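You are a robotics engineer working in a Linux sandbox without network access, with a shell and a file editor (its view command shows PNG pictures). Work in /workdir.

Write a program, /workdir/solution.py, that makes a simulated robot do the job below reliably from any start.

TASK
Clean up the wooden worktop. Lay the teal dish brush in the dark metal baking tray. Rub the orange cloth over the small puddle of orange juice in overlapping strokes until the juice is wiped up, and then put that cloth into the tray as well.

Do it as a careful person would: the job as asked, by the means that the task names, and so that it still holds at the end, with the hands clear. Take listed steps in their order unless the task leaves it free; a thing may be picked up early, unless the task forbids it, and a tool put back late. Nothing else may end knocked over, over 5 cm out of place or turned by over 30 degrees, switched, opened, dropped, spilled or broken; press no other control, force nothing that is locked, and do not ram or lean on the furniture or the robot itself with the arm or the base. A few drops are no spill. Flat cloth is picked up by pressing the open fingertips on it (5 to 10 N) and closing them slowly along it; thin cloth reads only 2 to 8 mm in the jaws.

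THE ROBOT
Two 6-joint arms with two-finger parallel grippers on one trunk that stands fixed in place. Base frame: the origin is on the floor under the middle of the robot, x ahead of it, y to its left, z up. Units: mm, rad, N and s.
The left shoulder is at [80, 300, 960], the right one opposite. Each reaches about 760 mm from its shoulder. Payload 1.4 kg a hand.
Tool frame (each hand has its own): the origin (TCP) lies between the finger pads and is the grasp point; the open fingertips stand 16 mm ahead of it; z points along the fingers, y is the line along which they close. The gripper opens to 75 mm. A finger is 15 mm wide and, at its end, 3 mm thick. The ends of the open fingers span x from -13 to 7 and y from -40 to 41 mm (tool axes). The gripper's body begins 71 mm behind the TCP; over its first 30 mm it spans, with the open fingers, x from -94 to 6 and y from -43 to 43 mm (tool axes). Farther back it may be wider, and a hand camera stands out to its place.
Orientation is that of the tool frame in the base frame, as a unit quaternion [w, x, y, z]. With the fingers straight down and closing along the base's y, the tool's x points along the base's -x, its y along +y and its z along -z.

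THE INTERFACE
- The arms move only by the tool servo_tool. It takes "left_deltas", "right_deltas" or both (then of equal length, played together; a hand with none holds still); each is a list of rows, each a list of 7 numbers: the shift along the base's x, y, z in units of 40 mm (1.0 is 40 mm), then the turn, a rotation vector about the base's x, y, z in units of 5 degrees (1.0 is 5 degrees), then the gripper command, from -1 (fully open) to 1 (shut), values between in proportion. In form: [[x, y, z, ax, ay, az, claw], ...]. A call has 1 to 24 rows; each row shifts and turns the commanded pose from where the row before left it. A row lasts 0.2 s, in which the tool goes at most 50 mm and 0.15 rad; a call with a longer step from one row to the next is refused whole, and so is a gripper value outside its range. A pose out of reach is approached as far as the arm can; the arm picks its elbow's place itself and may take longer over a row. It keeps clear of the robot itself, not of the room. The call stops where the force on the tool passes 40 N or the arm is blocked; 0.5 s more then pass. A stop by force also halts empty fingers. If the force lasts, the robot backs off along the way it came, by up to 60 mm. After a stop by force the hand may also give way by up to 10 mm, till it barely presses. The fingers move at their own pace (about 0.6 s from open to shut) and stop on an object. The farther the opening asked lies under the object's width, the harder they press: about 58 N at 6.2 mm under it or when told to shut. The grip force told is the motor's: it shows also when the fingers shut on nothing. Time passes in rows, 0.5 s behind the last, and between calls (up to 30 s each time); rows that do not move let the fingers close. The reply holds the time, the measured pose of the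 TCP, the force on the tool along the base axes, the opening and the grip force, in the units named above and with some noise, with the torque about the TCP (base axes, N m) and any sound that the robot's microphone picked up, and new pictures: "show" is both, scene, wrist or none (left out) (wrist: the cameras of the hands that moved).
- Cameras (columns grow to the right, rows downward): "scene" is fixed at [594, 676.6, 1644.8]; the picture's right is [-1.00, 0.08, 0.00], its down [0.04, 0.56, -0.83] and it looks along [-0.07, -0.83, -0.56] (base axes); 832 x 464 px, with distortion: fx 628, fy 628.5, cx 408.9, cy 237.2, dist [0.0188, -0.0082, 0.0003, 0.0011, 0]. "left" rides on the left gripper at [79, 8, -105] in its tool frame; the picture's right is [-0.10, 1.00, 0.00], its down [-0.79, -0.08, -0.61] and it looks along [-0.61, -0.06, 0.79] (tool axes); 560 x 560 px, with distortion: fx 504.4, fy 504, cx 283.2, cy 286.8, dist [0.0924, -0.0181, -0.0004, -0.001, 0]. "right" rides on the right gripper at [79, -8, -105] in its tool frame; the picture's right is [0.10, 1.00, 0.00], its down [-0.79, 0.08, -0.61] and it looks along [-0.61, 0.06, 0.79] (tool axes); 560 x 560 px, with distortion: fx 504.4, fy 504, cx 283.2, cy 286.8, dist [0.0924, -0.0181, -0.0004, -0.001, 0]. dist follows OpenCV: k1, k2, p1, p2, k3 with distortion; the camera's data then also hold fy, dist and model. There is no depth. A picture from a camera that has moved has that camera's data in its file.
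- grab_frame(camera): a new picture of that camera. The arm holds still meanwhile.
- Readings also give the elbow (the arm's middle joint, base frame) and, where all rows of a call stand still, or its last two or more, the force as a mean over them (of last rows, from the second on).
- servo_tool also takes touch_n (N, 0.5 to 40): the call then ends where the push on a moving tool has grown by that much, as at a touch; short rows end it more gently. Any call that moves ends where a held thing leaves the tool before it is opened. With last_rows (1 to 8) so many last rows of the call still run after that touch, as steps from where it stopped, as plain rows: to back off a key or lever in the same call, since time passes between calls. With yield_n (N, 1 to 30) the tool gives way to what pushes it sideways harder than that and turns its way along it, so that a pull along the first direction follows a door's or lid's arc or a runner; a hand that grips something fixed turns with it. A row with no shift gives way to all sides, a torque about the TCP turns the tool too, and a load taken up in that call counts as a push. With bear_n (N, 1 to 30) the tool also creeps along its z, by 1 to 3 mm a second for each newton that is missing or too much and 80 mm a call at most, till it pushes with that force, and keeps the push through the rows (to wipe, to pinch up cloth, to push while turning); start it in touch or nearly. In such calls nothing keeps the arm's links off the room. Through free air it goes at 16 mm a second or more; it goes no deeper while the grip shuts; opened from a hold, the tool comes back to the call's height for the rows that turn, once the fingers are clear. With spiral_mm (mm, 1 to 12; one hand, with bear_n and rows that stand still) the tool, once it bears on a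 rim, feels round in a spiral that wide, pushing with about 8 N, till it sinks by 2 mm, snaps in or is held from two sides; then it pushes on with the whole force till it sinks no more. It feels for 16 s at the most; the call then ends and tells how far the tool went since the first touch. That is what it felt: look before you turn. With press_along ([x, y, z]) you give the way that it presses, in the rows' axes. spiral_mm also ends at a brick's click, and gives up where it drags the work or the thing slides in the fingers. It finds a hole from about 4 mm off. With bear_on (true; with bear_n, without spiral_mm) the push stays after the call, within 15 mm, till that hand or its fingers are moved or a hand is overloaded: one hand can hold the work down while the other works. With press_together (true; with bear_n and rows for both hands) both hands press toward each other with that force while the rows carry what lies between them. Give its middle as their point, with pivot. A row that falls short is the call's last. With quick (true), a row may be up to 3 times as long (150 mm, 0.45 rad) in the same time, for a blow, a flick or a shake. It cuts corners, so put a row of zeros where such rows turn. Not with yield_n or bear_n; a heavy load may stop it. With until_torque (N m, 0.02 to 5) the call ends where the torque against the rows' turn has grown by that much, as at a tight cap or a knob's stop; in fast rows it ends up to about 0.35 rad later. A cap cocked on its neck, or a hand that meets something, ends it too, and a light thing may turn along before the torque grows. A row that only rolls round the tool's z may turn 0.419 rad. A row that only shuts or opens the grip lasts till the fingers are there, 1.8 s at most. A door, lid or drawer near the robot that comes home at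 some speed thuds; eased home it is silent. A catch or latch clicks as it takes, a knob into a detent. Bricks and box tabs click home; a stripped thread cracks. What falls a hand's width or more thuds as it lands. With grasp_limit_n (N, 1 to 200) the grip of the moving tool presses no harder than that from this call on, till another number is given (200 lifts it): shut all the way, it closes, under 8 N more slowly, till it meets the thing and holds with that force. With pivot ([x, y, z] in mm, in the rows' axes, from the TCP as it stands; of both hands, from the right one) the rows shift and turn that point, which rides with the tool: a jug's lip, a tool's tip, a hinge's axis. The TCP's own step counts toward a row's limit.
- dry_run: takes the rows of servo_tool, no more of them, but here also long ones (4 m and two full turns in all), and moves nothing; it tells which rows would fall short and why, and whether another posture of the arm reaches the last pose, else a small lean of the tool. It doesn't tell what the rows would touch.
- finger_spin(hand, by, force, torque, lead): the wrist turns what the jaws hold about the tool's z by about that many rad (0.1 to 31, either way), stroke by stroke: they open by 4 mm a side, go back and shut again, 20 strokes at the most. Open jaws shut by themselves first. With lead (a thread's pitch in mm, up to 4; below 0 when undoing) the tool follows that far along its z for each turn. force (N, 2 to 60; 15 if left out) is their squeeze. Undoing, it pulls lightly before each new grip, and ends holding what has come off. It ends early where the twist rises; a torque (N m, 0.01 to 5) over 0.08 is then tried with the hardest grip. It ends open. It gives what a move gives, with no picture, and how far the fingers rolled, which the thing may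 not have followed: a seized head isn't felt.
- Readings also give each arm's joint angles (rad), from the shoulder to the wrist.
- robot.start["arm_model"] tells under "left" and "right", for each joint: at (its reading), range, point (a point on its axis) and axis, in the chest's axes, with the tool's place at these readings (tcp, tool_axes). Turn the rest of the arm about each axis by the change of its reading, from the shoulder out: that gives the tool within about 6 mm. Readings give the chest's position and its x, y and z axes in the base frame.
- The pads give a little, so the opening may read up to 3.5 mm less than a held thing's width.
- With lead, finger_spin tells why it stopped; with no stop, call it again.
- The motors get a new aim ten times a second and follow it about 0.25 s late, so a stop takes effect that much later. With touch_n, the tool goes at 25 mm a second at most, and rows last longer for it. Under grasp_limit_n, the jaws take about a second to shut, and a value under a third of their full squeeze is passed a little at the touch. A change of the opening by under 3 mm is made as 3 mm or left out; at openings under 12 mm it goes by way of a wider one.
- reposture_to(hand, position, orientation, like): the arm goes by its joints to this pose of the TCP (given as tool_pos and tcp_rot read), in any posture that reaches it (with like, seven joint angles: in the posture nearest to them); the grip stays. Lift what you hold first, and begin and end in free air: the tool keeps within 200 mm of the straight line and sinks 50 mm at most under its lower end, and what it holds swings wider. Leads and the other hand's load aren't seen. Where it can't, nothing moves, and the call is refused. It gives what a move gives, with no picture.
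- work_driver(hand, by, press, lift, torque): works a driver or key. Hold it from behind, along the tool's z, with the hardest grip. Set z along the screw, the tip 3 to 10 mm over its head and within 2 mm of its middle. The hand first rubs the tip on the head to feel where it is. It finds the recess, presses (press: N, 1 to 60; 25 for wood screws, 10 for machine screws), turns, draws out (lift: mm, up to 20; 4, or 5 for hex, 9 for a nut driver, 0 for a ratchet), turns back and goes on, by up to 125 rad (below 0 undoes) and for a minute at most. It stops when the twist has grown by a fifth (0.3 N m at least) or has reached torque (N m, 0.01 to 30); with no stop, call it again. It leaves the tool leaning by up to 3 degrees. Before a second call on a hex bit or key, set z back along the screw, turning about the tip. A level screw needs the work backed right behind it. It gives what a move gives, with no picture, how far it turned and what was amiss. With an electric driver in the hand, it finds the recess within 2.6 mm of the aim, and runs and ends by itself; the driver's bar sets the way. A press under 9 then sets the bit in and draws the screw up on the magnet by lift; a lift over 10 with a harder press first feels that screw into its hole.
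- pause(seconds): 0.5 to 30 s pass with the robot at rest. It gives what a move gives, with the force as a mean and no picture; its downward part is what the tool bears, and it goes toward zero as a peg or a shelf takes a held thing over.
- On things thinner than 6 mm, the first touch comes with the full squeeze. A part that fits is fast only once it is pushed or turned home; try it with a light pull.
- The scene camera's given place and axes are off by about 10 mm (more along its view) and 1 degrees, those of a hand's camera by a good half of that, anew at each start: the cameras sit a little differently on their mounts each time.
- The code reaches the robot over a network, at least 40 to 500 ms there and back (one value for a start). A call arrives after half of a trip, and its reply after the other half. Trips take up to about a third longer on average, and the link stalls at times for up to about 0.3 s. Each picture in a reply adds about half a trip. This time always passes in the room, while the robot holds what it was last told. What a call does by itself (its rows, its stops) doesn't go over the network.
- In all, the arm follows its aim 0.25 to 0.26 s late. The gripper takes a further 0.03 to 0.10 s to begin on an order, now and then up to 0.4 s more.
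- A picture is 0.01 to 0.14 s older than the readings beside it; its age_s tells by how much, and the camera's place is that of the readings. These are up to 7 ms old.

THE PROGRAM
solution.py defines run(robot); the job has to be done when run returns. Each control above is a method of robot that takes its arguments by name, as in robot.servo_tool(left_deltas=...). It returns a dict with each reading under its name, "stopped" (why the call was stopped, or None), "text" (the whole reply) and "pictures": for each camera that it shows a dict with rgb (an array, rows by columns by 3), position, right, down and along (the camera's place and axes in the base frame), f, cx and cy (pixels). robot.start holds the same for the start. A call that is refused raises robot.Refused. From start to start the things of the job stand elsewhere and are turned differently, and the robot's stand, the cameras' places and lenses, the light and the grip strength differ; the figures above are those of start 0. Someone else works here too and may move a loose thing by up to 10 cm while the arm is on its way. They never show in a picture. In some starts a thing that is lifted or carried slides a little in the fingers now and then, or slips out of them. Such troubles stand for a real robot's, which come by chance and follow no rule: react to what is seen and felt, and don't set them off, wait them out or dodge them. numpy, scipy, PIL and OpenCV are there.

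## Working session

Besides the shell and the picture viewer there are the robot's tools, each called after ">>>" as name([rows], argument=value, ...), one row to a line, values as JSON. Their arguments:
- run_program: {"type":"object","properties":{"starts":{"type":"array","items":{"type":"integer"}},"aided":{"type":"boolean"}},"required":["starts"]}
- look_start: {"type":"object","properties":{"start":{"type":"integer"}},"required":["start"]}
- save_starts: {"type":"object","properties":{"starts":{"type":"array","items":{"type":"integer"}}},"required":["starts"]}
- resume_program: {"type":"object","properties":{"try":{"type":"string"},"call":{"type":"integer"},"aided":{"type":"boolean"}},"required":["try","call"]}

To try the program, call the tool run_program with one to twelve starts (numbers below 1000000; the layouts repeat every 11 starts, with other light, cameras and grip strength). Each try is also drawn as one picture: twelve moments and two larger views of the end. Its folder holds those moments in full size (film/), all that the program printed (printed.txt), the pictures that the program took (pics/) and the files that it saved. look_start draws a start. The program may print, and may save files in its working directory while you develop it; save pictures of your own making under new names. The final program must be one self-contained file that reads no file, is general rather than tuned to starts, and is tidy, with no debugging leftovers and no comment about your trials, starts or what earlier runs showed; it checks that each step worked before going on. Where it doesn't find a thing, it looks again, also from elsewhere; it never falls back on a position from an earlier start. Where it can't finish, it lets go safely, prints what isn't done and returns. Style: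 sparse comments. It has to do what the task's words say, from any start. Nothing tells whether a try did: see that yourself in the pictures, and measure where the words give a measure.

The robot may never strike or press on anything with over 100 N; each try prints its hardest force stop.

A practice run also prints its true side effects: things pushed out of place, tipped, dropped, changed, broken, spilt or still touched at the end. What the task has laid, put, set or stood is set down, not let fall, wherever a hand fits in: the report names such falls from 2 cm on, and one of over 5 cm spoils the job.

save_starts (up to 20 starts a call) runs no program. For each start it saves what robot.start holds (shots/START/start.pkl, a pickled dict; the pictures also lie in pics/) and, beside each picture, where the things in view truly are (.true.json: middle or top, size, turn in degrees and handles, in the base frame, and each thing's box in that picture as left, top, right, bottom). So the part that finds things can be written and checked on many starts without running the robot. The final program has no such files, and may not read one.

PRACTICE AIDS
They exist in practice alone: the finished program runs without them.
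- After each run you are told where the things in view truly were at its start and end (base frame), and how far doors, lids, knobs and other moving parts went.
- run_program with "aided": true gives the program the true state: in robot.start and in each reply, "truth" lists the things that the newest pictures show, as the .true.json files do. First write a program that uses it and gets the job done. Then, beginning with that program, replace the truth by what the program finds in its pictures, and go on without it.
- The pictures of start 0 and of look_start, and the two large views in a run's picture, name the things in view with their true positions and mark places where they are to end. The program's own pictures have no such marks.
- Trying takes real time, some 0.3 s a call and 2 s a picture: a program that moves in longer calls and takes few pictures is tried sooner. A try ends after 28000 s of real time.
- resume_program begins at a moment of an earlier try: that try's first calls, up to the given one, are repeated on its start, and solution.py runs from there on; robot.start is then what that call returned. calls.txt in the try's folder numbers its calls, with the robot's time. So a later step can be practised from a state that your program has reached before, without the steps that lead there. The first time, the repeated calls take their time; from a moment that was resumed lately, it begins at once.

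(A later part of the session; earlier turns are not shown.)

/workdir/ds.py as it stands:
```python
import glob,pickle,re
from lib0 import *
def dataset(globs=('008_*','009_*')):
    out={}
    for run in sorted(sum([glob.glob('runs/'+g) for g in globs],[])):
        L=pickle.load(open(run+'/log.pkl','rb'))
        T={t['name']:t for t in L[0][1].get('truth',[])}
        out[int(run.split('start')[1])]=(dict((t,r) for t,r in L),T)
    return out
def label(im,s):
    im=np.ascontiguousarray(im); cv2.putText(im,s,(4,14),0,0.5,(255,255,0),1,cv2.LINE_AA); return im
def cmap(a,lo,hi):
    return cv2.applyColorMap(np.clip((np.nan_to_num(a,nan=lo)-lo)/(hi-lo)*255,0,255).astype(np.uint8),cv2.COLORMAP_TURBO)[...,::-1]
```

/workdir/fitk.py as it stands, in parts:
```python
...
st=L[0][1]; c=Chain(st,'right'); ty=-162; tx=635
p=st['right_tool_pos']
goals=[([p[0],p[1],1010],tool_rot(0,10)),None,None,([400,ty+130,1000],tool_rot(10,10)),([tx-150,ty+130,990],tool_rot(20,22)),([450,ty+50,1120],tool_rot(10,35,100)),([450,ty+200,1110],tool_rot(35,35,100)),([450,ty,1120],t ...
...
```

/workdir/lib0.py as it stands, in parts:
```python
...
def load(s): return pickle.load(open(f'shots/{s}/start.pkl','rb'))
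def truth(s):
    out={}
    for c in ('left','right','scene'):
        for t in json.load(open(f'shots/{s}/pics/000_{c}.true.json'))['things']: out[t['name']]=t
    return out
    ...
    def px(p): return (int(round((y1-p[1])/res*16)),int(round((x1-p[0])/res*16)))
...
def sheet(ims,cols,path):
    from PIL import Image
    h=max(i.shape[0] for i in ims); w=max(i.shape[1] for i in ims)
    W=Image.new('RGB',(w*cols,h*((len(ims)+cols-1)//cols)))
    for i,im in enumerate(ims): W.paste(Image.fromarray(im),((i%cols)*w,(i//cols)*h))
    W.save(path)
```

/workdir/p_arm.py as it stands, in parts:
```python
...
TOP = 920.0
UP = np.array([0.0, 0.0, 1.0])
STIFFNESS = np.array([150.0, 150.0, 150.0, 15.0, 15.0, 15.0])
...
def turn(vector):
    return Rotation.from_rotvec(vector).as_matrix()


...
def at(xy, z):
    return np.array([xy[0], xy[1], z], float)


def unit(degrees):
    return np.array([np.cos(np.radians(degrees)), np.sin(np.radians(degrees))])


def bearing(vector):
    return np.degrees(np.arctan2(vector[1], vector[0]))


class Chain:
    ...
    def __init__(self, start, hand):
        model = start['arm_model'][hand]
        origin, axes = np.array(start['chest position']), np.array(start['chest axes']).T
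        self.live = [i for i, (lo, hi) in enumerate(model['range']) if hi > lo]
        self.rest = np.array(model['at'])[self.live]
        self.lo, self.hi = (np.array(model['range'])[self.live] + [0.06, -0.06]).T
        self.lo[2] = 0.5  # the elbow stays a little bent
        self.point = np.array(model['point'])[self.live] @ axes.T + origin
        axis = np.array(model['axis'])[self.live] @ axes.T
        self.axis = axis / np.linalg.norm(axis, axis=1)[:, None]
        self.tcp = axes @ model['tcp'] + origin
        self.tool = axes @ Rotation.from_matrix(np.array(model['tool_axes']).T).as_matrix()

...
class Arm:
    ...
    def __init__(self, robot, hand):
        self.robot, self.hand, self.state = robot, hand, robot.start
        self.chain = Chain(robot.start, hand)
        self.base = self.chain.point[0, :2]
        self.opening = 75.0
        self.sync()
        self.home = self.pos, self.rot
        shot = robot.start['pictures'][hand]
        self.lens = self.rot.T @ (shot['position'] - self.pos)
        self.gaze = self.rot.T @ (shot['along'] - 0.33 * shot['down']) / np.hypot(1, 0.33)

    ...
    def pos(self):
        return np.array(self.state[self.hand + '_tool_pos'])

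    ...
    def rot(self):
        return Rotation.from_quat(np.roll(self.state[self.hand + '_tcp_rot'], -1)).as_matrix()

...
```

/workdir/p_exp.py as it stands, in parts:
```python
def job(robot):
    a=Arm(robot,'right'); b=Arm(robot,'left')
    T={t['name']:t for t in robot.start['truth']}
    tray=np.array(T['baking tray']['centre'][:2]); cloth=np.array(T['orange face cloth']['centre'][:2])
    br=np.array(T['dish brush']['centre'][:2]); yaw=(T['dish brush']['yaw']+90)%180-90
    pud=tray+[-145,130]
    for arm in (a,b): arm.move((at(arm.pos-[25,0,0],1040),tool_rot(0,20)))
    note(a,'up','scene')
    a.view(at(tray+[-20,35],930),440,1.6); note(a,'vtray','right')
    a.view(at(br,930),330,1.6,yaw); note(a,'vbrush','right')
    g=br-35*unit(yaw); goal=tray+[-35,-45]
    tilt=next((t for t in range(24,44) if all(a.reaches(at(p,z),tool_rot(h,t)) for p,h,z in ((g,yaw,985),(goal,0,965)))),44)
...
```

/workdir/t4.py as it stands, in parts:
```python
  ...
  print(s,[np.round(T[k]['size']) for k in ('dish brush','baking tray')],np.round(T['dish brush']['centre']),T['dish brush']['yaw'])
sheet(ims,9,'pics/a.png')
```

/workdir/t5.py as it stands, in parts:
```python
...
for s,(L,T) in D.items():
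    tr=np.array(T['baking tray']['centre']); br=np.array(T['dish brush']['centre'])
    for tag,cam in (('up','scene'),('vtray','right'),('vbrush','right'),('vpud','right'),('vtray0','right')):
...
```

```bash
cd /workdir && cat > t6.py <<'E'
from ds import *
from p_arm import *
D=dataset()
def rays(p,px):
    K=np.array([[p['f'],0,p['cx']],[0,p['fy'],p['cy']],[0,0,1]])
    n=cv2.undistortPoints(px.astype(np.float32)[:,None],K,np.array(p['dist']))[:,0]
    return np.c_[n,np.ones(len(n))]@np.array([p['right'],p['down'],p['along']])
def sd(xy,half,r):
    q=np.abs(xy)-half+r
    return np.linalg.norm(np.maximum(q,0),axis=1)+np.minimum(q.max(1),0)-r
def edges(r,h):
    p=r['pictures'][h]; o=cv2.GaussianBlur(p['rgb'].astype(np.float32),(0,0),1); l=np.log(o+6); c=l[...,0]-l[...,2]
    dark=((c<0.25)&(o.max(2)<90)).astype(np.uint8); dark=cv2.morphologyEx(dark,cv2.MORPH_OPEN,np.ones((5,5)))
    warm=((c>0.35)).astype(np.uint8)
    e=(dark>cv2.erode(dark,np.ones((3,3))))&(cv2.dilate(warm,np.ones((7,7)))>0)
    if h!='scene':
        pos=np.array(r[h+'_tool_pos']); R=Rotation.from_quat(np.roll(r[h+'_tcp_rot'],-1)).as_matrix(); w=r[h+'_width']
        m=np.zeros(e.shape,np.uint8); m[425:]=1
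        for s in (-1,1):
            P=np.array([(x,s*(w/2+y),z) for x,y,z in ((10,-8,26),(10,8,26),(0,-8,-70),(12,35,-45),(0,45,-70))])
            d=(pos+P@R.T-p['position'])@np.array([p['right'],p['down'],p['along']]).T
            cv2.fillConvexPoly(m,cv2.convexHull((d[:,:2]/d[:,2:]*p['f']+[p['cx'],p['cy']]).astype(np.int32)),1)
        e&=m==0
    return np.argwhere(e)[:,::-1]
np.set_printoptions(precision=1,suppress=True,linewidth=150)
ims=[]
import sys
for s,(L,T) in D.items():
  for tag in sys.argv[1].split(','):
    r=L[tag]; p=r['pictures']['right']; px=edges(r,'right'); d=rays(p,px); eye=np.array(p['position']); tr=np.array(T['baking tray']['centre'][:2])
    def res(x,half=(158,108)):
        dd=d@turn(np.radians(x[:3])).T; e=eye+x[3:6]
        out=[]
        for z,hf,rr in ((940,np.array(half),18),(921,np.array([145,95]),12)):
            t=(z-e[2])/np.minimum(dd[:,2],-0.05); out.append(sd(e[:2]+dd[:,:2]*t[:,None]-tr,hf,rr))
        return np.minimum(*out)*300/t
    x=np.zeros(6)
    for fs in (10,3,1): x=least_squares(lambda x:np.r_[res(x),x/[3,3,3,10,10,10]],x,loss='cauchy',f_scale=fs).x
    rr=res(x); inl=np.abs(rr)<3
    tcp=np.array(r['right_tool_pos']); tcp_err=eye+x[3:6]+turn(np.radians(x[:3]))@(tcp-eye)-tcp
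    print(s,tag,'rot',x[:3],'eye',x[3:],'tcp',tcp_err,'inl',inl.sum(),len(rr),'rms %.2f'%rr[inl].std())
    im=p['rgb'].copy(); im[px[inl,1],px[inl,0]]=(0,255,0); im[px[~inl,1],px[~inl,0]]=(255,0,0); ims.append(label(cv2.resize(im,None,fx=.68,fy=.68,interpolation=cv2.INTER_AREA),str(s)))
sheet(ims,5,'pics/a.png')
E
python3 t6.py vtray; python3 t6.py vtray0
```

```text
1 vtray rot [ 0.1 -1.2 -0.2] eye [-1.4  2.9 11.3] tcp [ 0.4  2.9 12.6] inl 955 1169 rms 0.40
2 vtray rot [ 0.3 -2.3 -0.1] eye [-11.6   7.9  19.2] tcp [-8.   8.2 21.7] inl 997 1193 rms 0.46
4 vtray rot [-1.1 -1.1 -1. ] eye [-3.8  2.6  6.1] tcp [-2.6 -0.5  8.5] inl 787 1173 rms 0.40
5 vtray rot [-0.7  5.  -2.2] eye [ 25.3   8.8 -11.1] tcp [ 14.3   5.  -16.1] inl 884 1191 rms 0.44
6 vtray rot [-5.2  4.3 -1.4] eye [ 9.5 21.5 -2.1] tcp [ 0.5 10.5 -2.5] inl 700 1024 rms 0.35
7 vtray rot [-4.5  2.9  1.5] eye [  2.    3.5 -16.2] tcp [ -2.1  -2.9 -16.1] inl 770 1082 rms 0.44
10 vtray rot [-0.4  0.  -1.2] eye [9.3 2.7 8.3] tcp [8.3 0.5 8.6] inl 859 881 rms 0.41
11 vtray rot [-3.   0.6 -0.6] eye [ 8.4  6.1 -6.5] tcp [ 6.8  0.5 -4.2] inl 800 1063 rms 0.42
14 vtray rot [0.4 3.3 0.1] eye [4.8 1.2 9. ] tcp [-1.2  2.1  4.9] inl 899 1154 rms 0.42
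23 vtray rot [-0.3 -0.2  0.5] eye [-8.8  2.6 16.2] tcp [-7.9  2.7 16.8] inl 897 978 rms 0.41
35 vtray rot [-0.1 -3.   0.4] eye [-7.2  2.7  5.3] tcp [-1.9  3.   9.3] inl 1063 1234 rms 0.44
49 vtray rot [-0.9  5.4 -1.9] eye [16.1  8.8 -4. ] tcp [ 4.9  5.  -9.2] inl 923 945 rms 0.43
8 vtray rot [-1.7 -3.8  3.4] eye [-23.2   7.4   3.4] tcp [-13.9   9.2  10.1] inl 1021 1251 rms 0.44
9 vtray rot [-2.1 -0.7  1.9] eye [-9.   5.3 -5.7] tcp [-6.2  4.  -3. ] inl 885 1115 rms 0.43
1 vtray0 rot [ 1.7 -0.4  0.4] eye [-5.1  1.7  5.5] tcp [-4.7  4.7  6.7] inl 1062 1175 rms 0.46
2 vtray0 rot [-0.3 -5.  -1.7] eye [-10.9  20.9 -23.5] tcp [ -5.1  17.2 -13.6] inl 819 1317 rms 0.79
4 vtray0 rot [-0.1 -1.4 -0.1] eye [ 1.4 -4.   3.1] tcp [ 3.2 -4.3  5.8] inl 1095 1327 rms 0.49
5 vtray0 rot [-0.9  4.7 -1.9] eye [ 7.3  8.1 -5.2] tcp [  1.4   3.3 -14. ] inl 938 971 rms 0.53
6 vtray0 rot [-4.9  2.6  0.4] eye [-2.  -0.6  4. ] tcp [-5.6 -6.7 -2.1] inl 989 1178 rms 0.51
7 vtray0 rot [-3.4  3.7  3.1] eye [ 9.2 -9.   3.5] tcp [ 2.9 -8.1 -4.4] inl 938 989 rms 0.55
10 vtray0 rot [ 0.7 -0.5 -0.8] eye [-0.7  8.   0.6] tcp [0.2 7.4 1.8] inl 957 983 rms 0.49
11 vtray0 rot [-1.9  0.2  0.9] eye [ 3.3  4.2 -3.9] tcp [ 2.9  3.5 -4.7] inl 1052 1087 rms 0.66
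14 vtray0 rot [ 0.5  2.5 -0.5] eye [-3.1 -3.4  8.7] tcp [-6.3 -3.8  4.2] inl 1003 1060 rms 0.50
23 vtray0 rot [ 0.7 -0.4  0.7] eye [-6.9 -3.7 12.9] tcp [-6.6 -1.5 13.9] inl 990 1194 rms 0.48
35 vtray0 rot [ 0.9 -2.8  0.5] eye [-8.1 -2.4 -5.4] tcp [-5.  -0.5  0.3] inl 948 1188 rms 0.79
49 vtray0 rot [-1.4  4.3 -2. ] eye [0.9 4.1 2.7] tcp [-4.4 -1.5 -5.6] inl 893 962 rms 0.53
8 vtray0 rot [ 0.5 -2.7  4. ] eye [-14.4 -16.3  -1.7] tcp [-12.4  -7.7   3.9] inl 945 1068 rms 0.73
9 vtray0 rot [-1.5  0.   2.7] eye [-2.7 -9.5 -1.8] tcp [-3.6 -6.  -2.3] inl 1025 1206 rms 0.71
```

View /workdir/pics/a.png

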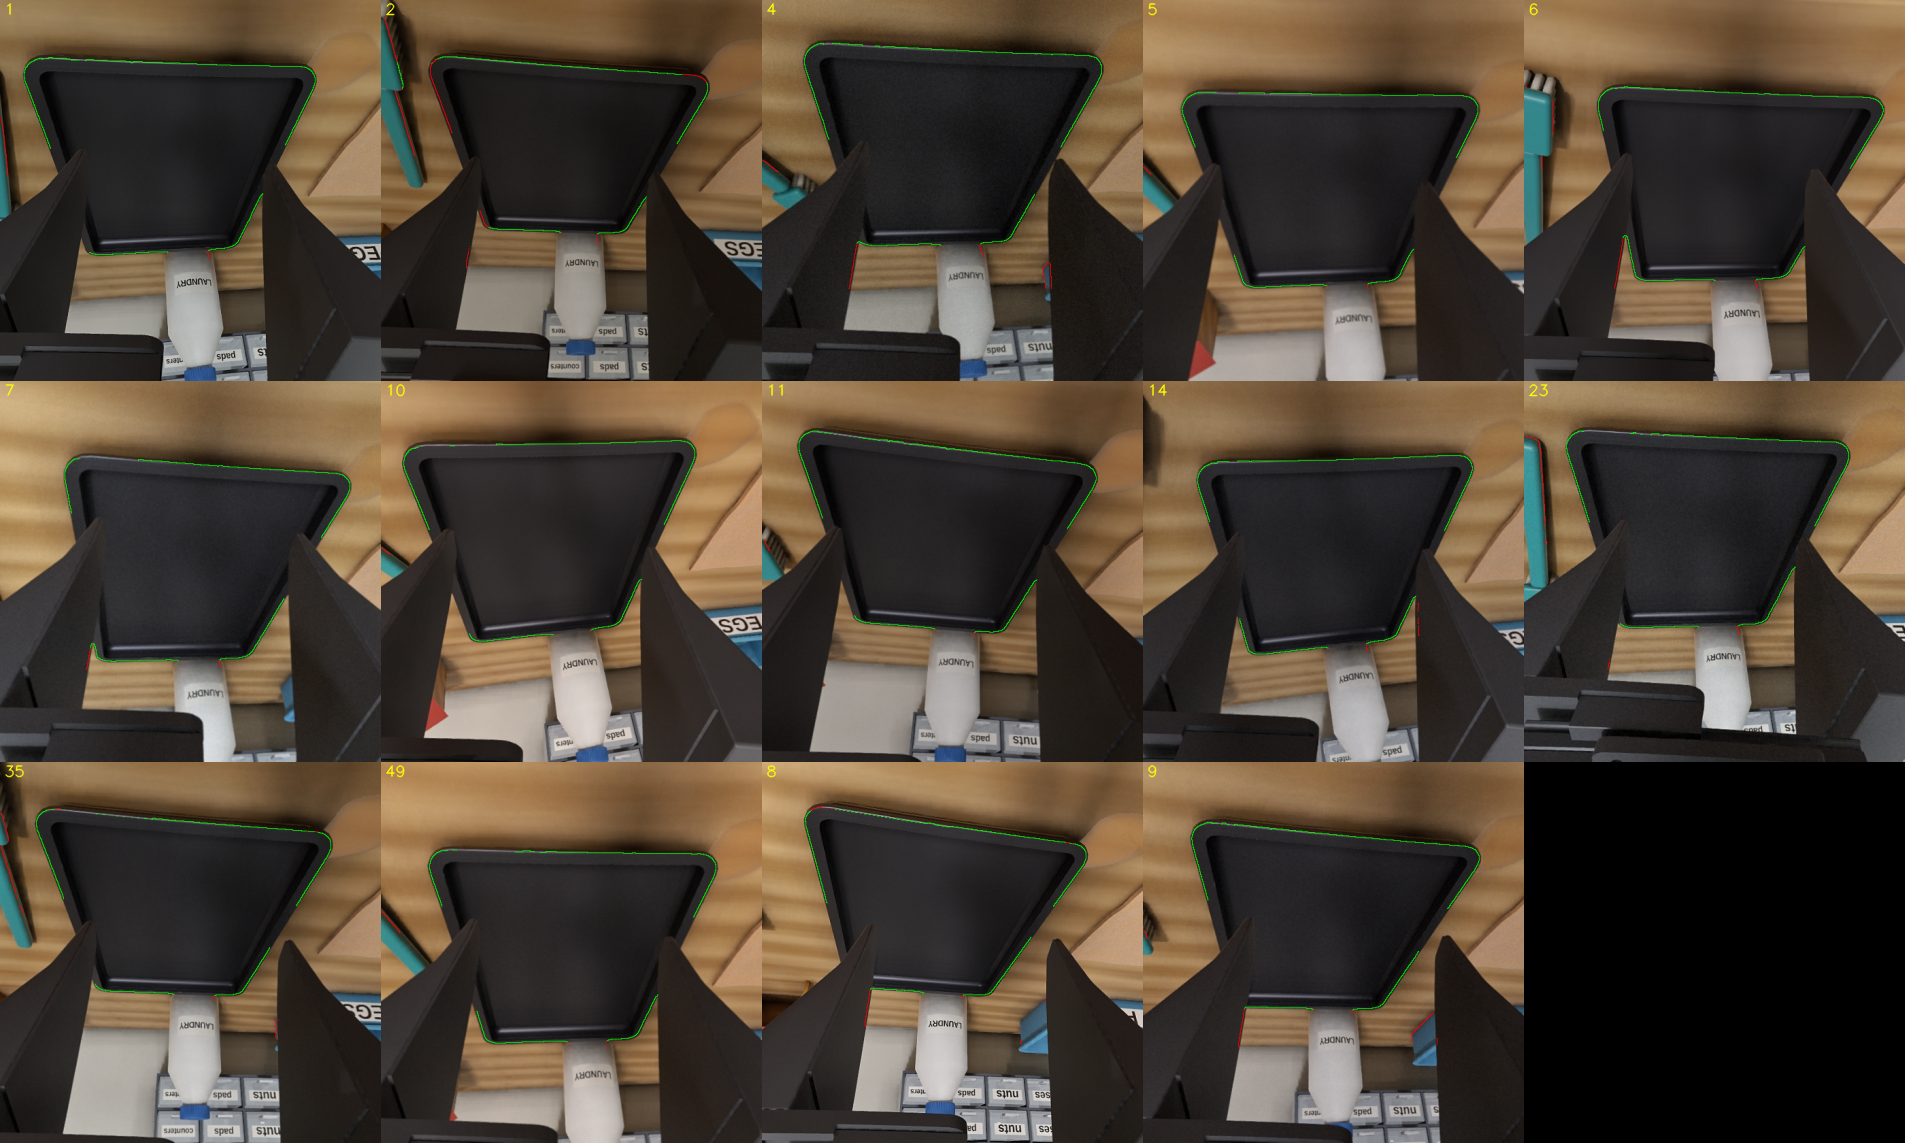

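```bash
cd /workdir && cat > p_see.py <<'E'


def disc(radius):
    return cv2.getStructuringElement(cv2.MORPH_ELLIPSE, (2 * int(radius) + 1,) * 2)


def grown(mask, radius):
    return cv2.dilate(mask.astype(np.uint8), disc(radius)) > 0


def shrunk(mask, radius):
    return ~grown(~mask, radius)


def patches(mask):
    labels, count = ndimage.label(mask)
    sizes = np.bincount(labels.ravel())[1:]
    return [labels == i + 1 for i in np.argsort(-sizes)[:12]]


def summed(values, kernel):
    return cv2.filter2D(values.astype(np.float32), -1, kernel.astype(np.float32), borderType=cv2.BORDER_CONSTANT)


class Colours:
    """Sorts pixels by colour. Wood, cloth and juice are all warm; the last two are a little redder."""

    def __init__(self, rgb):
        red, green, blue = np.moveaxis(np.log(rgb + 6), -1, 0)
        self.chroma = red - blue
        self.hue = (red - green) / np.maximum(self.chroma, 0.05)
        self.light = red
        self.warm = (self.chroma > 0.25) & (self.hue > 0.2) & (self.hue < 0.62) & (rgb[..., 0] > 42)
        self.dark = (np.abs(self.chroma) < 0.25) & (np.abs(red - green) < 0.2) & (rgb.max(-1) < 90)
        self.teal = (green - red > 0.35) & (np.abs(green - blue - 0.04) < 0.15)

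    def redness(self, wood):
        return (self.hue - np.percentile(self.hue[wood], 35)) * self.chroma


class Shot:
    """A picture with its camera."""

    def __init__(self, data):
        self.rgb = cv2.GaussianBlur(data['rgb'].astype(np.float32), (0, 0), 1)
        self.eye = np.array(data['position'], float)
        self.axes = np.array([data['right'], data['down'], data['along']], float)
        self.matrix = np.array([[data['f'], 0, data['cx']], [0, data['fy'], data['cy']], [0, 0, 1]], float)
        self.dist = np.array(data['dist'], float)
        self.fingers = np.zeros(self.rgb.shape[:2], np.uint8)
        self.pivot = None

    def mount(self, pos, rot, width):
        """Makes it a hand's picture: marks where the gripper may show."""
        self.pivot = pos
        outline = np.array([(10, -8, 26), (10, 8, 26), (0, -10, -70), (12, 35, -45), (0, 45, -70)]) + [0, width / 2, 0]
        for side in (-1, 1):
            seen = (pos + outline * [1, side, 1] @ rot.T - self.eye) @ self.axes.T @ self.matrix.T
            cv2.fillConvexPoly(self.fingers, cv2.convexHull((seen[:, :2] / seen[:, 2:]).astype(np.int32)), 1)
        self.fingers[int(0.76 * len(self.fingers)):] = 1

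    def tip(self, lean):
        """Turns a hand's camera about the tool by the rotation vector `lean`."""
        self.eye = self.pivot + turn(lean) @ (self.eye - self.pivot)
        self.axes = self.axes @ turn(lean).T

    def rays(self, pixels):
        flat = cv2.undistortPoints(pixels.astype(np.float32)[:, None], self.matrix, self.dist)[:, 0]
        return np.c_[flat, np.ones(len(flat))] @ self.axes

    def pixels(self, points):
        x, y, z = np.moveaxis((points - self.eye) @ self.axes.T, -1, 0)
        x, y = x / np.maximum(z, 1), y / np.maximum(z, 1)
        r2 = x * x + y * y
        k1, k2, p1, p2, k3 = self.dist
        bulge = 1 + r2 * (k1 + r2 * (k2 + r2 * k3))
        u = (x * bulge + 2 * p1 * x * y + p2 * (r2 + 2 * x * x)) * self.matrix[0, 0] + self.matrix[0, 2]
        v = (y * bulge + 2 * p2 * x * y + p1 * (r2 + 2 * y * y)) * self.matrix[1, 1] + self.matrix[1, 2]
        return [np.where((z > 1) & (r2 < 1.5), c, -99).astype(np.float32) for c in (u, v)]


class Plan(Colours):
    """A picture redrawn as a square map of the level plane at height z."""

    def __init__(self, shot, z, middle, reach, cell, blur=0.0):
        steps = np.arange(-reach, reach + cell, cell)
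        self.xy = np.stack(np.meshgrid(steps, steps, indexing='ij'), -1) + middle
        self.cell = cell
        u, v = shot.pixels(np.dstack([self.xy, np.full(self.xy.shape[:2], z)]))
        rgb = cv2.remap(shot.rgb, u, v, cv2.INTER_LINEAR, borderMode=cv2.BORDER_REPLICATE)
        super().__init__(cv2.GaussianBlur(rgb, (0, 0), blur / cell) if blur else rgb)
        covered = (shot.fingers > 0) & (shot.rgb.max(-1) < 75)
        self.seen = cv2.remap((~covered).astype(np.uint8), u, v, cv2.INTER_NEAREST) > 0
        for mask in (self.warm, self.dark, self.teal):
            mask &= self.seen


class Tray:
    HALF = np.array([158.0, 108.0])
    RIM = TOP + 20

    def __init__(self, centre, yaw):
        self.centre, self.yaw = np.array(centre, float), (yaw + 90) % 180 - 90
        self.axes = np.array([unit(self.yaw), unit(self.yaw + 90)])

    def local(self, xy):
        return (xy - self.centre) @ self.axes.T

    def world(self, local):
        return self.centre + local @ self.axes

    def beyond(self, xy, inset=0.0):
        """How far points lie outside the rim's outer edge; negative inside."""
        over = np.abs(self.local(xy)) - self.HALF + 18
        return np.linalg.norm(np.maximum(over, 0), axis=-1) + np.minimum(over.max(-1), 0) - 18 + inset


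def match_tray(shot):
    """The best place for a dark rectangle with wood around it."""
    plan = Plan(shot, Tray.RIM - 5, WORKTOP, 600, 6)
    steps = np.arange(-222, 223, 6)
    grid = np.stack(np.meshgrid(steps, steps, indexing='ij'), -1)
    inner = plan.dark - 2.0 * plan.warm
    outer = plan.warm - 0.5 * plan.dark
    best = (0.5, None)
    for yaw in range(-90, 90, 5):
        gap = Tray((0, 0), yaw).beyond(grid)
        inside, ring = (gap < -3) * np.where(gap > -30, 1.0, 0.2), (gap > 6) & (gap < 30)
        score = summed(inner, inside / inside.sum()) + summed(outer, ring / ring.sum())
        score[plan.xy[..., 0] < FRONT + 100] = 0
        if score.max() > best[0]:
            best = score.max(), Tray(plan.xy.reshape(-1, 2)[score.argmax()], yaw)
    return best[1]


def find_tray(shot, yaw=None):
    """Fits the tray's outline. That also tells how a hand truly leans, and the shot is put right.

    `yaw` is the tray's direction as the scene camera has it. Gives the tray and the lean, or None.
    """
    guess = match_tray(shot)
    if guess is None:
        return None
    colours = Colours(shot.rgb)
    dark = grown(shrunk(colours.dark, 2), 2)
    edge = dark & ~shrunk(dark, 1) & grown(colours.chroma > 0.35, 3) & (shot.fingers == 0)
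    if edge.sum() < 150:
        return None
    rays = shot.rays(np.argwhere(edge)[::3, ::-1])
    pivot, slack = (shot.eye, 0.01) if shot.pivot is None else (shot.pivot, 3.0)
    agreed = yaw is not None and abs(yaw - guess.yaw) < 12

    def gaps(x, rays):
        tray, lean = Tray(x[:2], x[2]), turn(np.radians(x[3:6]))
        eye, rays = pivot + lean @ (shot.eye - pivot) + x[6] * UP, rays @ lean.T
        far = (eye[2] - np.array([[Tray.RIM], [TOP]])) / np.maximum(-rays[:, 2], 0.05)
        rim, foot = eye[:2] + far[..., None] * rays[:, :2]
        return np.minimum(tray.beyond(rim), tray.beyond(foot, 13)) * shot.matrix[0, 0] / far[0]

    def cost(x, rays, scale):
        return np.r_[np.arctan(gaps(x, rays) / scale) * 10 / len(rays) ** 0.5 * 3, x[3:6] / slack, x[6] / (3 * slack),
                     x[2] - yaw if agreed else 0]

    x = np.r_[guess.centre, guess.yaw, np.zeros(4)]
    for scale in (30, 10, 3):
        near = rays[np.abs(gaps(x, rays)) < 3 * scale]
        if len(near) < 50:
            return None
        x = least_squares(cost, x, args=(near, scale), x_scale=[5, 5, 1, slack, slack, slack, slack], ftol=1e-4).x
    if (np.abs(gaps(x, rays)) < 3).sum() < 50:
        return None
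    if shot.pivot is not None:
        shot.tip(np.radians(x[3:6]))
        shot.eye[2] += x[6]
    return Tray(x[:2], x[2]), np.radians(x[3:6])
E
sed -i 's/^UP = np.array/FRONT = 380.0\nWORKTOP = np.array([620.0, -250.0])\nUP = np.array/' p_arm.py
cat > dv.py <<'E'
from ds import *
exec(open('p_arm.py').read()+open('p_see.py').read())
np.set_printoptions(precision=1,suppress=True,linewidth=170)
def shot_of(r,cam,lean=None):
    s=Shot(r['pictures'][cam])
    if cam!='scene':
        s.mount(np.array(r[cam+'_tool_pos']),Rotation.from_quat(np.roll(r[cam+'_tcp_rot'],-1)).as_matrix(),r[cam+'_width'])
        if lean is not None: s.tip(lean)
    return s
E
cat > t7.py <<'E'
from dv import *
import time
D=dataset()
for s,(L,T) in D.items():
    tr=np.array(T['baking tray']['centre'][:2]); out=[]; yaw=None; t0=time.time()
    for tag,cam in (('up','scene'),('bnear','scene'),('lpud','scene'),('vtray0','right'),('vtray','right'),('lpud','left')):
        f=find_tray(shot_of(L[tag],cam),yaw)
        if f is None: out.append('NONE'); continue
        if yaw is None: yaw=f[0].yaw
        out.append('%4.0f %4.0f %4.1f'%(*(f[0].centre-tr),f[0].yaw)+(' %s'%np.degrees(f[1]) if cam!='scene' else ''))
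    print('%2d'%s,' | '.join(out),'%.1f'%(time.time()-t0))
for s in range(20):
    f=find_tray(shot_of(load(s),'scene')); print(s, f and ((f[0].centre-truth(s)['baking tray']['centre'][:2]).round(),round(f[0].yaw,1)),end='; ')
E
python3 t7.py
```

```text
 1    2  -10 -1.9 |    3  -14 -0.7 |    2   -6 -0.2 |    6  -11 -1.8 [ 1.6 -0.5 -1.4] |   -1   -8 -1.7 [ 0.2 -1.2 -1.9] |    4  -31 -1.9 [-1.7  0.2 -0.3] 1.5
 2    5   -5  0.3 |    4   -6  2.0 |    6   -0  2.0 |   18    0  0.4 [ 0.5 -2.6 -0.2] |    8   -7  0.3 [ 0.3 -2.3  0.2] |    3  -16  0.5 [ 1.5 -0.3 -1.4] 1.5
 4    4  -15 -0.9 |    4  -15 -1.1 |    1  -16 -1.0 |   -2    1 -0.8 [-0.2 -1.5 -0.9] |    3   -1 -0.7 [-0.9 -1.2 -1.6] |   -8   -1 -0.9 [-3.4 -0.7  0.3] 1.5
 5   -1  -10  0.2 |    7  -10  0.6 |  -82  -10 -0.0 |   -1   -2  0.4 [-0.8  4.5 -1.5] |  -14   -4  0.4 [-0.7  5.  -1.8] |   -7   -4  0.5 [-0.9  0.2 -2.7] 1.5
 6   10    5  1.0 |   11    5  1.3 | NONE |    6    9  0.9 [-5.1  2.5  1.1] |   -0   -6  1.1 [-5.1  4.1 -0.3] |    9   -4  1.1 [ 0.5 -2.4 -0.3] 1.4
 7   -3  -26  0.6 |  -10  -29 -0.3 |   -2  -18  0.0 |   -3    9  0.3 [-3.5  3.7  3.2] |    2    4  0.4 [-4.4  2.9  1.9] |   -3  -13  0.5 [1.  0.8 1.1] 1.5
10 NONE | NONE |    9   22 -0.9 |    0  -10 -0.7 [ 0.6 -0.5 -1.5] |   -8   -2 -0.7 [-0.4  0.  -1.8] |    3  -11 -0.6 [-2.1 -0.1 -2.8] 1.5
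11  -15    3  0.5 | NONE |  -16   18  1.1 |   -2   -2  0.4 [-2.   0.1  1.2] |   -6    2  0.5 [-2.9  0.6 -0. ] |   59   16  8.2 [-0.8 -4.9 -0. ] 1.5
14  -43   20 -1.2 |  -41   20 -1.0 |  -56   20 -1.8 |    7    0 -1.0 [ 0.5  2.4 -1.5] |    1   -5 -1.1 [ 0.5  3.2 -1. ] |    5  -29 -1.1 [ 0.2 -0.3 -0.7] 1.5
23   -7  -30 -2.3 |   -6  -30 -2.0 |   -4  -32 -2.4 |    8   -6 -2.1 [ 0.6 -0.5 -1.5] |    7   -9 -2.1 [-0.2 -0.2 -1.6] |   -4  -18 -2.3 [-1.5  0.5 -0.4] 1.5
35    2   -1 -2.5 | NONE |    3    5  0.4 |    6   -8 -2.3 [ 0.8 -2.9 -1.7] |   -0  -11 -2.3 [-0.2 -2.9 -1.9] |   66  -44 -2.3 [ 4.  -1.9 -1.6] 1.5
49    5  -11  1.0 |    5  -11  1.0 |    2  -11  1.1 |    5    5  1.1 [-1.5  4.2 -0.9] |   -5   -1  1.1 [-1.   5.3 -0.7] |    9  -14  1.1 [-1.5  0.8 -1.3] 1.5
 8  -10  -20 -1.8 |  -10  -11 -0.4 |   -9   -9 -0.5 |   14   -0 -2.0 [ 0.3 -2.8  2. ] |   12  -16 -1.9 [-1.8 -3.7  1.5] |    2  -28 -1.5 [-0.9 -4.7 -2.6] 1.5
 9  -12   -7 -0.6 |  -15   -7 -0.5 |  -17   -6 -0.7 |    5    3 -0.8 [-1.5 -0.1  1.9] |    6   -6 -0.7 [-2.  -0.7  1.2] |    5  -12 -0.6 [-4.3 -0.1  0.1] 1.7
0 (array([ -2., -16.]), np.float64(0.3)); 1 (array([  3., -11.]), np.float64(-1.1)); 2 (array([ 5., -2.]), np.float64(1.3)); 3 (array([ 29., -14.]), np.float64(-1.5)); 4 (array([  4., -14.]), np.float64(-1.7)); 5 (array([  8., -10.]), np.float64(0.6)); 6 (array([2., 5.]), np.float64(0.9)); 7 (array([ -3., -21.]), np.float64(-0.5)); 8 (array([-10., -10.]), np.float64(-0.3)); 9 (array([-14.,  -6.]), np.float64(-0.5)); 10 (array([10., 23.]), np.float64(-0.6)); 11 (array([-17.,  11.]), np.float64(4.4)); 12 (array([-2.,  5.]), np.float64(-0.7)); 13 (array([28.,  8.]), np.float64(0.0)); 14 (array([-53.,  21.]), np.float64(-1.9)); 15 (array([4., 0.]), np.float64(-0.6)); 16 (array([22., 13.]), np.float64(-0.5)); 17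 (array([-22.,  -1.]), np.float64(0.6)); 18 (array([17., -8.]), np.float64(-1.5)); 19 (array([ 22., -10.]), np.float64(1.1)); 
```

```bash
cd /workdir && python3 - <<'E'
s=open('p_see.py').read()
i=s.index('def find_tray')
s=s[:i]+'''def find_tray(shot):
    """Fits the tray's outline. For a hand's picture that also tells how the hand truly leans.

    Gives the tray and that lean, or None; the shot is put right by it.
    """
    guess = match_tray(shot)
    if guess is None or shot.pivot is None:
        return guess and (guess, np.zeros(3))
    colours = Colours(shot.rgb)
    dark = grown(shrunk(colours.dark, 2), 2)
    edge = dark & ~shrunk(dark, 1) & grown(colours.chroma > 0.35, 3) & (shot.fingers == 0)
    if edge.sum() < 300:
        return None
    rays = shot.rays(np.argwhere(edge)[::3, ::-1])

    def gaps(x, rays):
        tray, lean = Tray(x[:2], x[2]), turn(np.radians([x[3], x[4], 0]))
        eye, rays = shot.pivot + lean @ (shot.eye - shot.pivot) + x[5] * UP, rays @ lean.T
        far = (eye[2] - np.array([[Tray.RIM], [TOP]])) / np.maximum(-rays[:, 2], 0.05)
        rim, foot = eye[:2] + far[..., None] * rays[:, :2]
        return np.minimum(tray.beyond(rim), tray.beyond(foot) + 13) * shot.matrix[0, 0] / far[0]

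    def cost(x, rays, scale):
        return np.r_[30 * np.arctan(gaps(x, rays) / scale) / len(rays) ** 0.5, x[3:] / [3, 3, 8]]

    x = np.r_[guess.centre, guess.yaw, 0, 0, 0]
    for scale in (30, 10, 3):
        near = rays[np.abs(gaps(x, rays)) < 3 * scale]
        if len(near) < 100:
            return None
        x = least_squares(cost, x, args=(near, scale), x_scale=[5, 5, 1, 1, 1, 3], ftol=1e-4).x
    if (np.abs(gaps(x, rays)) < 3).sum() < 100:
        return None
    lean = np.radians([x[3], x[4], 0])
    shot.tip(lean)
    shot.eye[2] += x[5]
    return Tray(x[:2], x[2]), lean


class Brush:
    """What a picture shows of the brush. Its axis points away from the robot."""
    LENGTH = 240.0

    def __init__(self, plan, mask):
        self.points = plan.xy[mask]
        middle = self.points.mean(0)
        axis = np.linalg.svd(self.points - middle, full_matrices=False)[2][0]
        slices = ((self.points - middle) @ axis // 6).astype(int)
        centres = np.array([self.points[slices == i].mean(0) for i in np.unique(slices)], np.float32)
        line = cv2.fitLine(centres, cv2.DIST_FAIR, 1, 0.01, 0.001).ravel()
        self.axis = line[:2] * np.sign(line[:2] @ (middle - SHOULDER))
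        along = (self.points - line[2:]) @ self.axis
        self.ends = line[2:] + np.outer([along.min(), along.max()], self.axis)
        self.length = np.ptp(along)
        self.breadth = np.ptp(self.points @ unit(bearing(self.axis) + 90))
        hidden = plan.xy[~plan.seen]
        self.end_seen = [not (np.linalg.norm(hidden - end, axis=1) < 7).any() for end in self.ends]

    @property
    def middle(self):
        """Reckoned from the near end where that shows, since far things are placed less well."""
        if self.end_seen[0] == self.end_seen[1] and abs(self.length - self.LENGTH) < 12:
            return self.ends.mean(0)
        if self.end_seen[0] or not self.end_seen[1]:
            return self.ends[0] + self.axis * self.LENGTH / 2
        return self.ends[1] - self.axis * self.LENGTH / 2


def find_brush(shot):
    plan = Plan(shot, TOP + 22, WORKTOP, 560, 2)
    teal = grown(shrunk(plan.teal, 1), 1) & (plan.xy[..., 0] > FRONT)
    for patch in patches(grown(teal, 6)):
        if (patch & teal).sum() * plan.cell ** 2 > 900:
            brush = Brush(plan, patch & teal)
            if 80 < brush.length < 380 and brush.breadth < min(75, brush.length / 2):
                return brush
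    return None


def match_cloth(shot):
    """The middle of a cloth-sized patch that is redder and lighter than the wood around it."""
    plan = Plan(shot, TOP + 4, WORKTOP, 600, 4)
    warm = shrunk(plan.warm & (plan.xy[..., 0] > FRONT), 2)
    if warm.sum() < 1000:
        return None
    warm &= np.abs(plan.hue - np.median(plan.hue[warm])) < 0.1
    look = (plan.redness(warm) + 0.08 * plan.light) * warm
    radius = np.hypot(*np.mgrid[-45:46, -45:46]) * plan.cell
    inside, ring = radius < 100, (radius > 120) & (radius < 180)
    shares = [summed(warm, kernel / kernel.sum()) for kernel in (inside, ring)]
    means = [summed(look, kernel / kernel.sum()) / (share + 1e-3) for kernel, share in zip((inside, ring), shares)]
    score = (means[0] - means[1]) * np.clip(2 * shares[0] - 0.8, 0, 1) * np.clip(3 * shares[1], 0, 1)
    return plan.xy.reshape(-1, 2)[score.argmax()] if score.max() > 0.008 else None
'''
s=s.replace('''    def beyond(self, xy, inset=0.0):''','''    def beyond(self, xy):''').replace(" - 18 + inset"," - 18")
open('p_see.py','w').write(s)
s=open('p_arm.py').read()
s=s.replace("UP = np.array([0.0, 0.0, 1.0])","SHOULDER = np.array([80.0, -300.0])\nUP = np.array([0.0, 0.0, 1.0])")
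open('p_arm.py','w').write(s)
E
cat > t8.py <<'E'
from dv import *
D=dataset()
def rep(b,T):
    if b is None: return 'NONE'
    c=np.array(T['dish brush']['centre'][:2]); yaw=(T['dish brush']['yaw']+90)%180-90
    d=b.middle-c
    return '%4.0f %3.0f %4.1f L%3.0f B%2.0f %d%d'%(d@unit(yaw),d@unit(yaw+90),bearing(b.axis)-yaw,b.length,b.breadth,*b.end_seen)
for s,(L,T) in D.items():
    tray,lean=find_tray(shot_of(L['vtray0'],'right'))
    tr=np.array(T['baking tray']['centre'][:2])
    c=match_cloth(shot_of(L['up'],'scene'))
    print('%2d'%s,'tray',(tray.centre-tr).round(),' | '.join(rep(find_brush(shot_of(L[tag],cam,lean)),T) for tag,cam in (('up','scene'),('vbrush','right'),('vbrush0','right'),('bpre','right'),('bnear','right'))),'cloth',c is not None and (c-T['orange face cloth']['centre'][:2]).round())
for s in range(20):
    T=truth(s); sh=shot_of(load(s),'scene'); c=match_cloth(sh); print(s,rep(find_brush(sh),T),c is not None and (c-T['orange face cloth']['centre'][:2]).round(),end='; ')
E
python3 t8.py
```

```text
 1 tray [ 5. -6.]    3  -8  1.0 L251 B31 11 |  -11   5  0.1 L235 B30 11 |    5  -5  0.5 L245 B30 01 |   13  -5  0.1 L233 B31 01 |   20  -7 -0.2 L235 B30 01 cloth [  6. -10.]
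 2 tray [18.  1.]    6  -5 -0.3 L230 B31 11 |    3   3  1.4 L216 B30 11 |   10   4  1.0 L213 B31 11 |  -33   0  0.5 L198 B31 01 | NONE cloth [ 0. -4.]
 4 tray [-3.  4.]    3  -5 -7.4 L232 B38 11 |    8   9 -3.0 L244 B34 11 |    1   6 -1.3 L234 B31 01 |   19   5  0.7 L235 B31 01 |   27   5  0.9 L239 B30 01 cloth [ 202. -590.]Traceback (most recent call last):
  File "/workdir/t8.py", line 9, in <module>
    tray,lean=find_tray(shot_of(L['vtray0'],'right'))
    ^^^^^^^^^
TypeError: cannot unpack non-iterable NoneType object
```

```bash
cd /workdir && cat > t9.py <<'E'
from dv import *
D=dataset()
for s,(L,T) in D.items():
    tr=np.array(T['baking tray']['centre'][:2])
    sh=shot_of(L['vtray0'],'right'); g=match_tray(sh); f=find_tray(sh)
    print(s,g and ((g.centre-tr).round(),g.yaw),f and ((f[0].centre-tr).round(),round(f[0].yaw,1),np.degrees(f[1])))
E
python3 t9.py
```

```text
1 (array([ -3., -14.]), 0) (array([ 5., -6.]), np.float64(-0.4), array([ 1.6, -0.5,  0. ]))
2 (array([-5.,  0.]), 0) (array([18.,  1.]), np.float64(0.5), array([ 0.5, -2.6,  0. ]))
4 (array([-15.,   4.]), 0) (array([-3.,  4.]), np.float64(0.2), array([-0.2, -1.5,  0. ]))
5 (array([153.,  10.]), -5) None
6 (array([21., 26.]), -5) (array([6., 5.]), np.float64(-0.2), array([-5.1,  2.5,  0. ]))
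7 (array([21., 26.]), 0) (array([-1., -3.]), np.float64(-3.0), array([-3.4,  3.8,  0. ]))
10 (array([ 3., -4.]), 0) (array([-0., -5.]), np.float64(0.8), array([ 0.6, -0.5,  0. ]))
11 (array([13.,  0.]), 0) (array([-2., -7.]), np.float64(-0.9), array([-2. ,  0.1,  0. ]))
14 (array([9., 8.]), 0) (array([6., 6.]), np.float64(0.5), array([0.5, 2.4, 0. ]))
23 (array([-9., -8.]), 0) (array([ 7., -1.]), np.float64(-0.7), array([ 0.6, -0.5,  0. ]))
35 (array([-11.,  -6.]), 0) (array([ 6., -2.]), np.float64(-0.5), array([ 0.8, -2.9,  0. ]))
49 (array([27., 28.]), 5) (array([4., 8.]), np.float64(2.0), array([-1.5,  4.2,  0. ]))
8 (array([ -5., -12.]), -5) (array([14., -8.]), np.float64(-4.0), array([ 0.3, -2.8,  0. ]))
9 (array([13.,  4.]), 0) (array([ 5., -4.]), np.float64(-2.7), array([-1.5, -0.1,  0. ]))
```

```bash
cd /workdir && python3 - <<'E'
s=open('p_see.py').read()
s=s.replace('''        self.pivot = None
''','''        self.pivot, self.lean = None, np.zeros(3)
''')
s=s.replace('''    def tip(self, lean):
        """Turns a hand's camera about the tool by the rotation vector `lean`."""
        self.eye = self.pivot + turn(lean) @ (self.eye - self.pivot)
        self.axes = self.axes @ turn(lean).T
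''','''    def tipped(self, lean, rise=0.0):
        """The same picture, its camera turned about the tool by the rotation vector `lean`."""
        shot = copy.copy(self)
        shot.eye = self.pivot + turn(lean) @ (self.eye - self.pivot) + rise * UP
        shot.axes, shot.lean = self.axes @ turn(lean).T, self.lean + lean
        return shot
''')
i=s.index('def match_tray'); j=s.index('class Brush')
s=s[:i]+'''def match_tray(shot):
    """The best place for a dark rectangle with wood around it, and its score."""
    plan = Plan(shot, Tray.RIM - 5, WORKTOP, 600, 6)
    steps = np.arange(-222, 223, 6)
    grid = np.stack(np.meshgrid(steps, steps, indexing='ij'), -1)
    inner = plan.dark - 2.0 * plan.warm
    outer = plan.warm - 0.5 * plan.dark
    best = 0.5, None
    for yaw in range(-90, 90, 6):
        gap = Tray((0, 0), yaw).beyond(grid)
        inside, ring = (gap < -3) * np.where(gap > -30, 1.0, 0.2), (gap > 6) & (gap < 30)
        score = summed(inner, inside / inside.sum()) + summed(outer, ring / ring.sum())
        score[plan.xy[..., 0] < FRONT + 100] = 0
        if score.max() > best[0]:
            best = score.max(), Tray(plan.xy.reshape(-1, 2)[score.argmax()], yaw)
    return best


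def fit_tray(shot):
    """Fits the tray's outline in a hand's picture, which also tells how the hand truly leans.

    Gives the tray and the shot with its camera put right, or None.
    """
    colours = Colours(shot.rgb)
    dark = grown(shrunk(colours.dark, 2), 2)
    edge = dark & ~shrunk(dark, 1) & grown(colours.chroma > 0.35, 3) & (shot.fingers == 0)
    nod = unit(bearing(shot.axes[2]) + 90)
    guesses = [(*match_tray(shot.tipped(np.radians(at(k * nod, 0)))), k * nod) for k in (0, -4, 4)]
    _, guess, lean = max(guesses, key=lambda entry: entry[0])
    if guess is None or edge.sum() < 300:
        return None
    rays = shot.rays(np.argwhere(edge)[::3, ::-1])

    def righted(x):
        return shot.tipped(np.radians([x[3], x[4], 0]), x[5])

    def gaps(x, rays):
        tray, eye, rays = Tray(x[:2], x[2]), righted(x).eye, rays @ turn(np.radians([x[3], x[4], 0])).T
        far = (eye[2] - np.array([[Tray.RIM], [TOP]])) / np.maximum(-rays[:, 2], 0.05)
        rim, foot = eye[:2] + far[..., None] * rays[:, :2]
        return np.minimum(tray.beyond(rim), tray.beyond(foot) + 13) * shot.matrix[0, 0] / far[0]

    def cost(x, rays, scale):
        return np.r_[30 * np.arctan(gaps(x, rays) / scale) / len(rays) ** 0.5, x[3:] / [3, 3, 8]]

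    x = np.r_[guess.centre, guess.yaw, lean, 0]
    for scale in (30, 10, 3):
        near = rays[np.abs(gaps(x, rays)) < 3 * scale]
        if len(near) < 100:
            return None
        x = least_squares(cost, x, args=(near, scale), x_scale=[5, 5, 1, 1, 1, 3], ftol=1e-4).x
    return (Tray(x[:2], x[2]), righted(x)) if (np.abs(gaps(x, rays)) < 3).sum() >= 100 else None


'''+s[j:]
open('p_see.py','w').write(s)
s=open('p_arm.py').read()
open('p_arm.py','w').write('import copy\n\n'+s)
s=open('dv.py').read().replace("s.tip(lean)","s=s.tipped(lean)"); open('dv.py','w').write(s)
s=open('t8.py').read().replace("tray,lean=find_tray(shot_of(L['vtray0'],'right'))","tray,sh=fit_tray(shot_of(L['vtray0'],'right')); lean=sh.lean"); open('t8.py','w').write(s)
E
python3 t8.py
```

```text
 1 tray [ 5. -6.]    3  -8  1.0 L251 B31 11 |  -11   5  0.1 L235 B30 11 |    5  -5  0.5 L245 B30 01 |   13  -5  0.1 L233 B31 01 |   20  -7 -0.2 L235 B30 01 cloth [  6. -10.]
 2 tray [18.  1.]    6  -5 -0.3 L230 B31 11 |    3   3  1.4 L216 B30 11 |   10   4  1.0 L213 B31 11 |  -33   0  0.5 L198 B31 01 | NONE cloth [ 0. -4.]
 4 tray [-3.  4.]    3  -5 -7.4 L232 B38 11 |    8   9 -3.0 L244 B34 11 |    1   6 -1.3 L234 B31 01 |   19   5  0.7 L235 B31 01 |   27   5  0.9 L239 B30 01 cloth [ 202. -590.]Traceback (most recent call last):
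  File "/workdir/t8.py", line 9, in <module>
    tray,sh=fit_tray(shot_of(L['vtray0'],'right')); lean=sh.lean
    ^^^^^^^
TypeError: cannot unpack non-iterable NoneType object
```

```bash
cd /workdir && cat > t9.py <<'E'
from dv import *
D=dataset()
L,T=D[5]; tr=np.array(T['baking tray']['centre'][:2])
sh=shot_of(L['vtray0'],'right'); ims=[]
for k in (0,-4,4):
    nod=unit(bearing(sh.axes[2])+90)
    s=sh.tipped(np.radians(at(k*nod,0))); sc,g=match_tray(s); print(k,sc,g and (g.centre-tr,g.yaw))
    p=Plan(s,935,WORKTOP,600,6); ims.append(cv2.resize((np.dstack([p.warm,p.dark,p.seen])*255).astype(np.uint8)[::-1,::-1],None,fx=2,fy=2,interpolation=0))
L,T=D[4]
p=Plan(shot_of(L['up'],'scene'),924,WORKTOP,600,3); ims.append(cmap(np.where(p.warm,p.redness(p.warm)+0.08*(p.light-5),-1),-0.1,0.1)[::-1,::-1])
sheet(ims,4,'pics/a.png')
E
python3 t9.py
```

```text
0 1.1016186 (array([153.,  10.]), -6)
-4 1.3826061 (array([333.,  34.]), -90)
4 1.1990312 (array([ 9., 10.]), 0)
```

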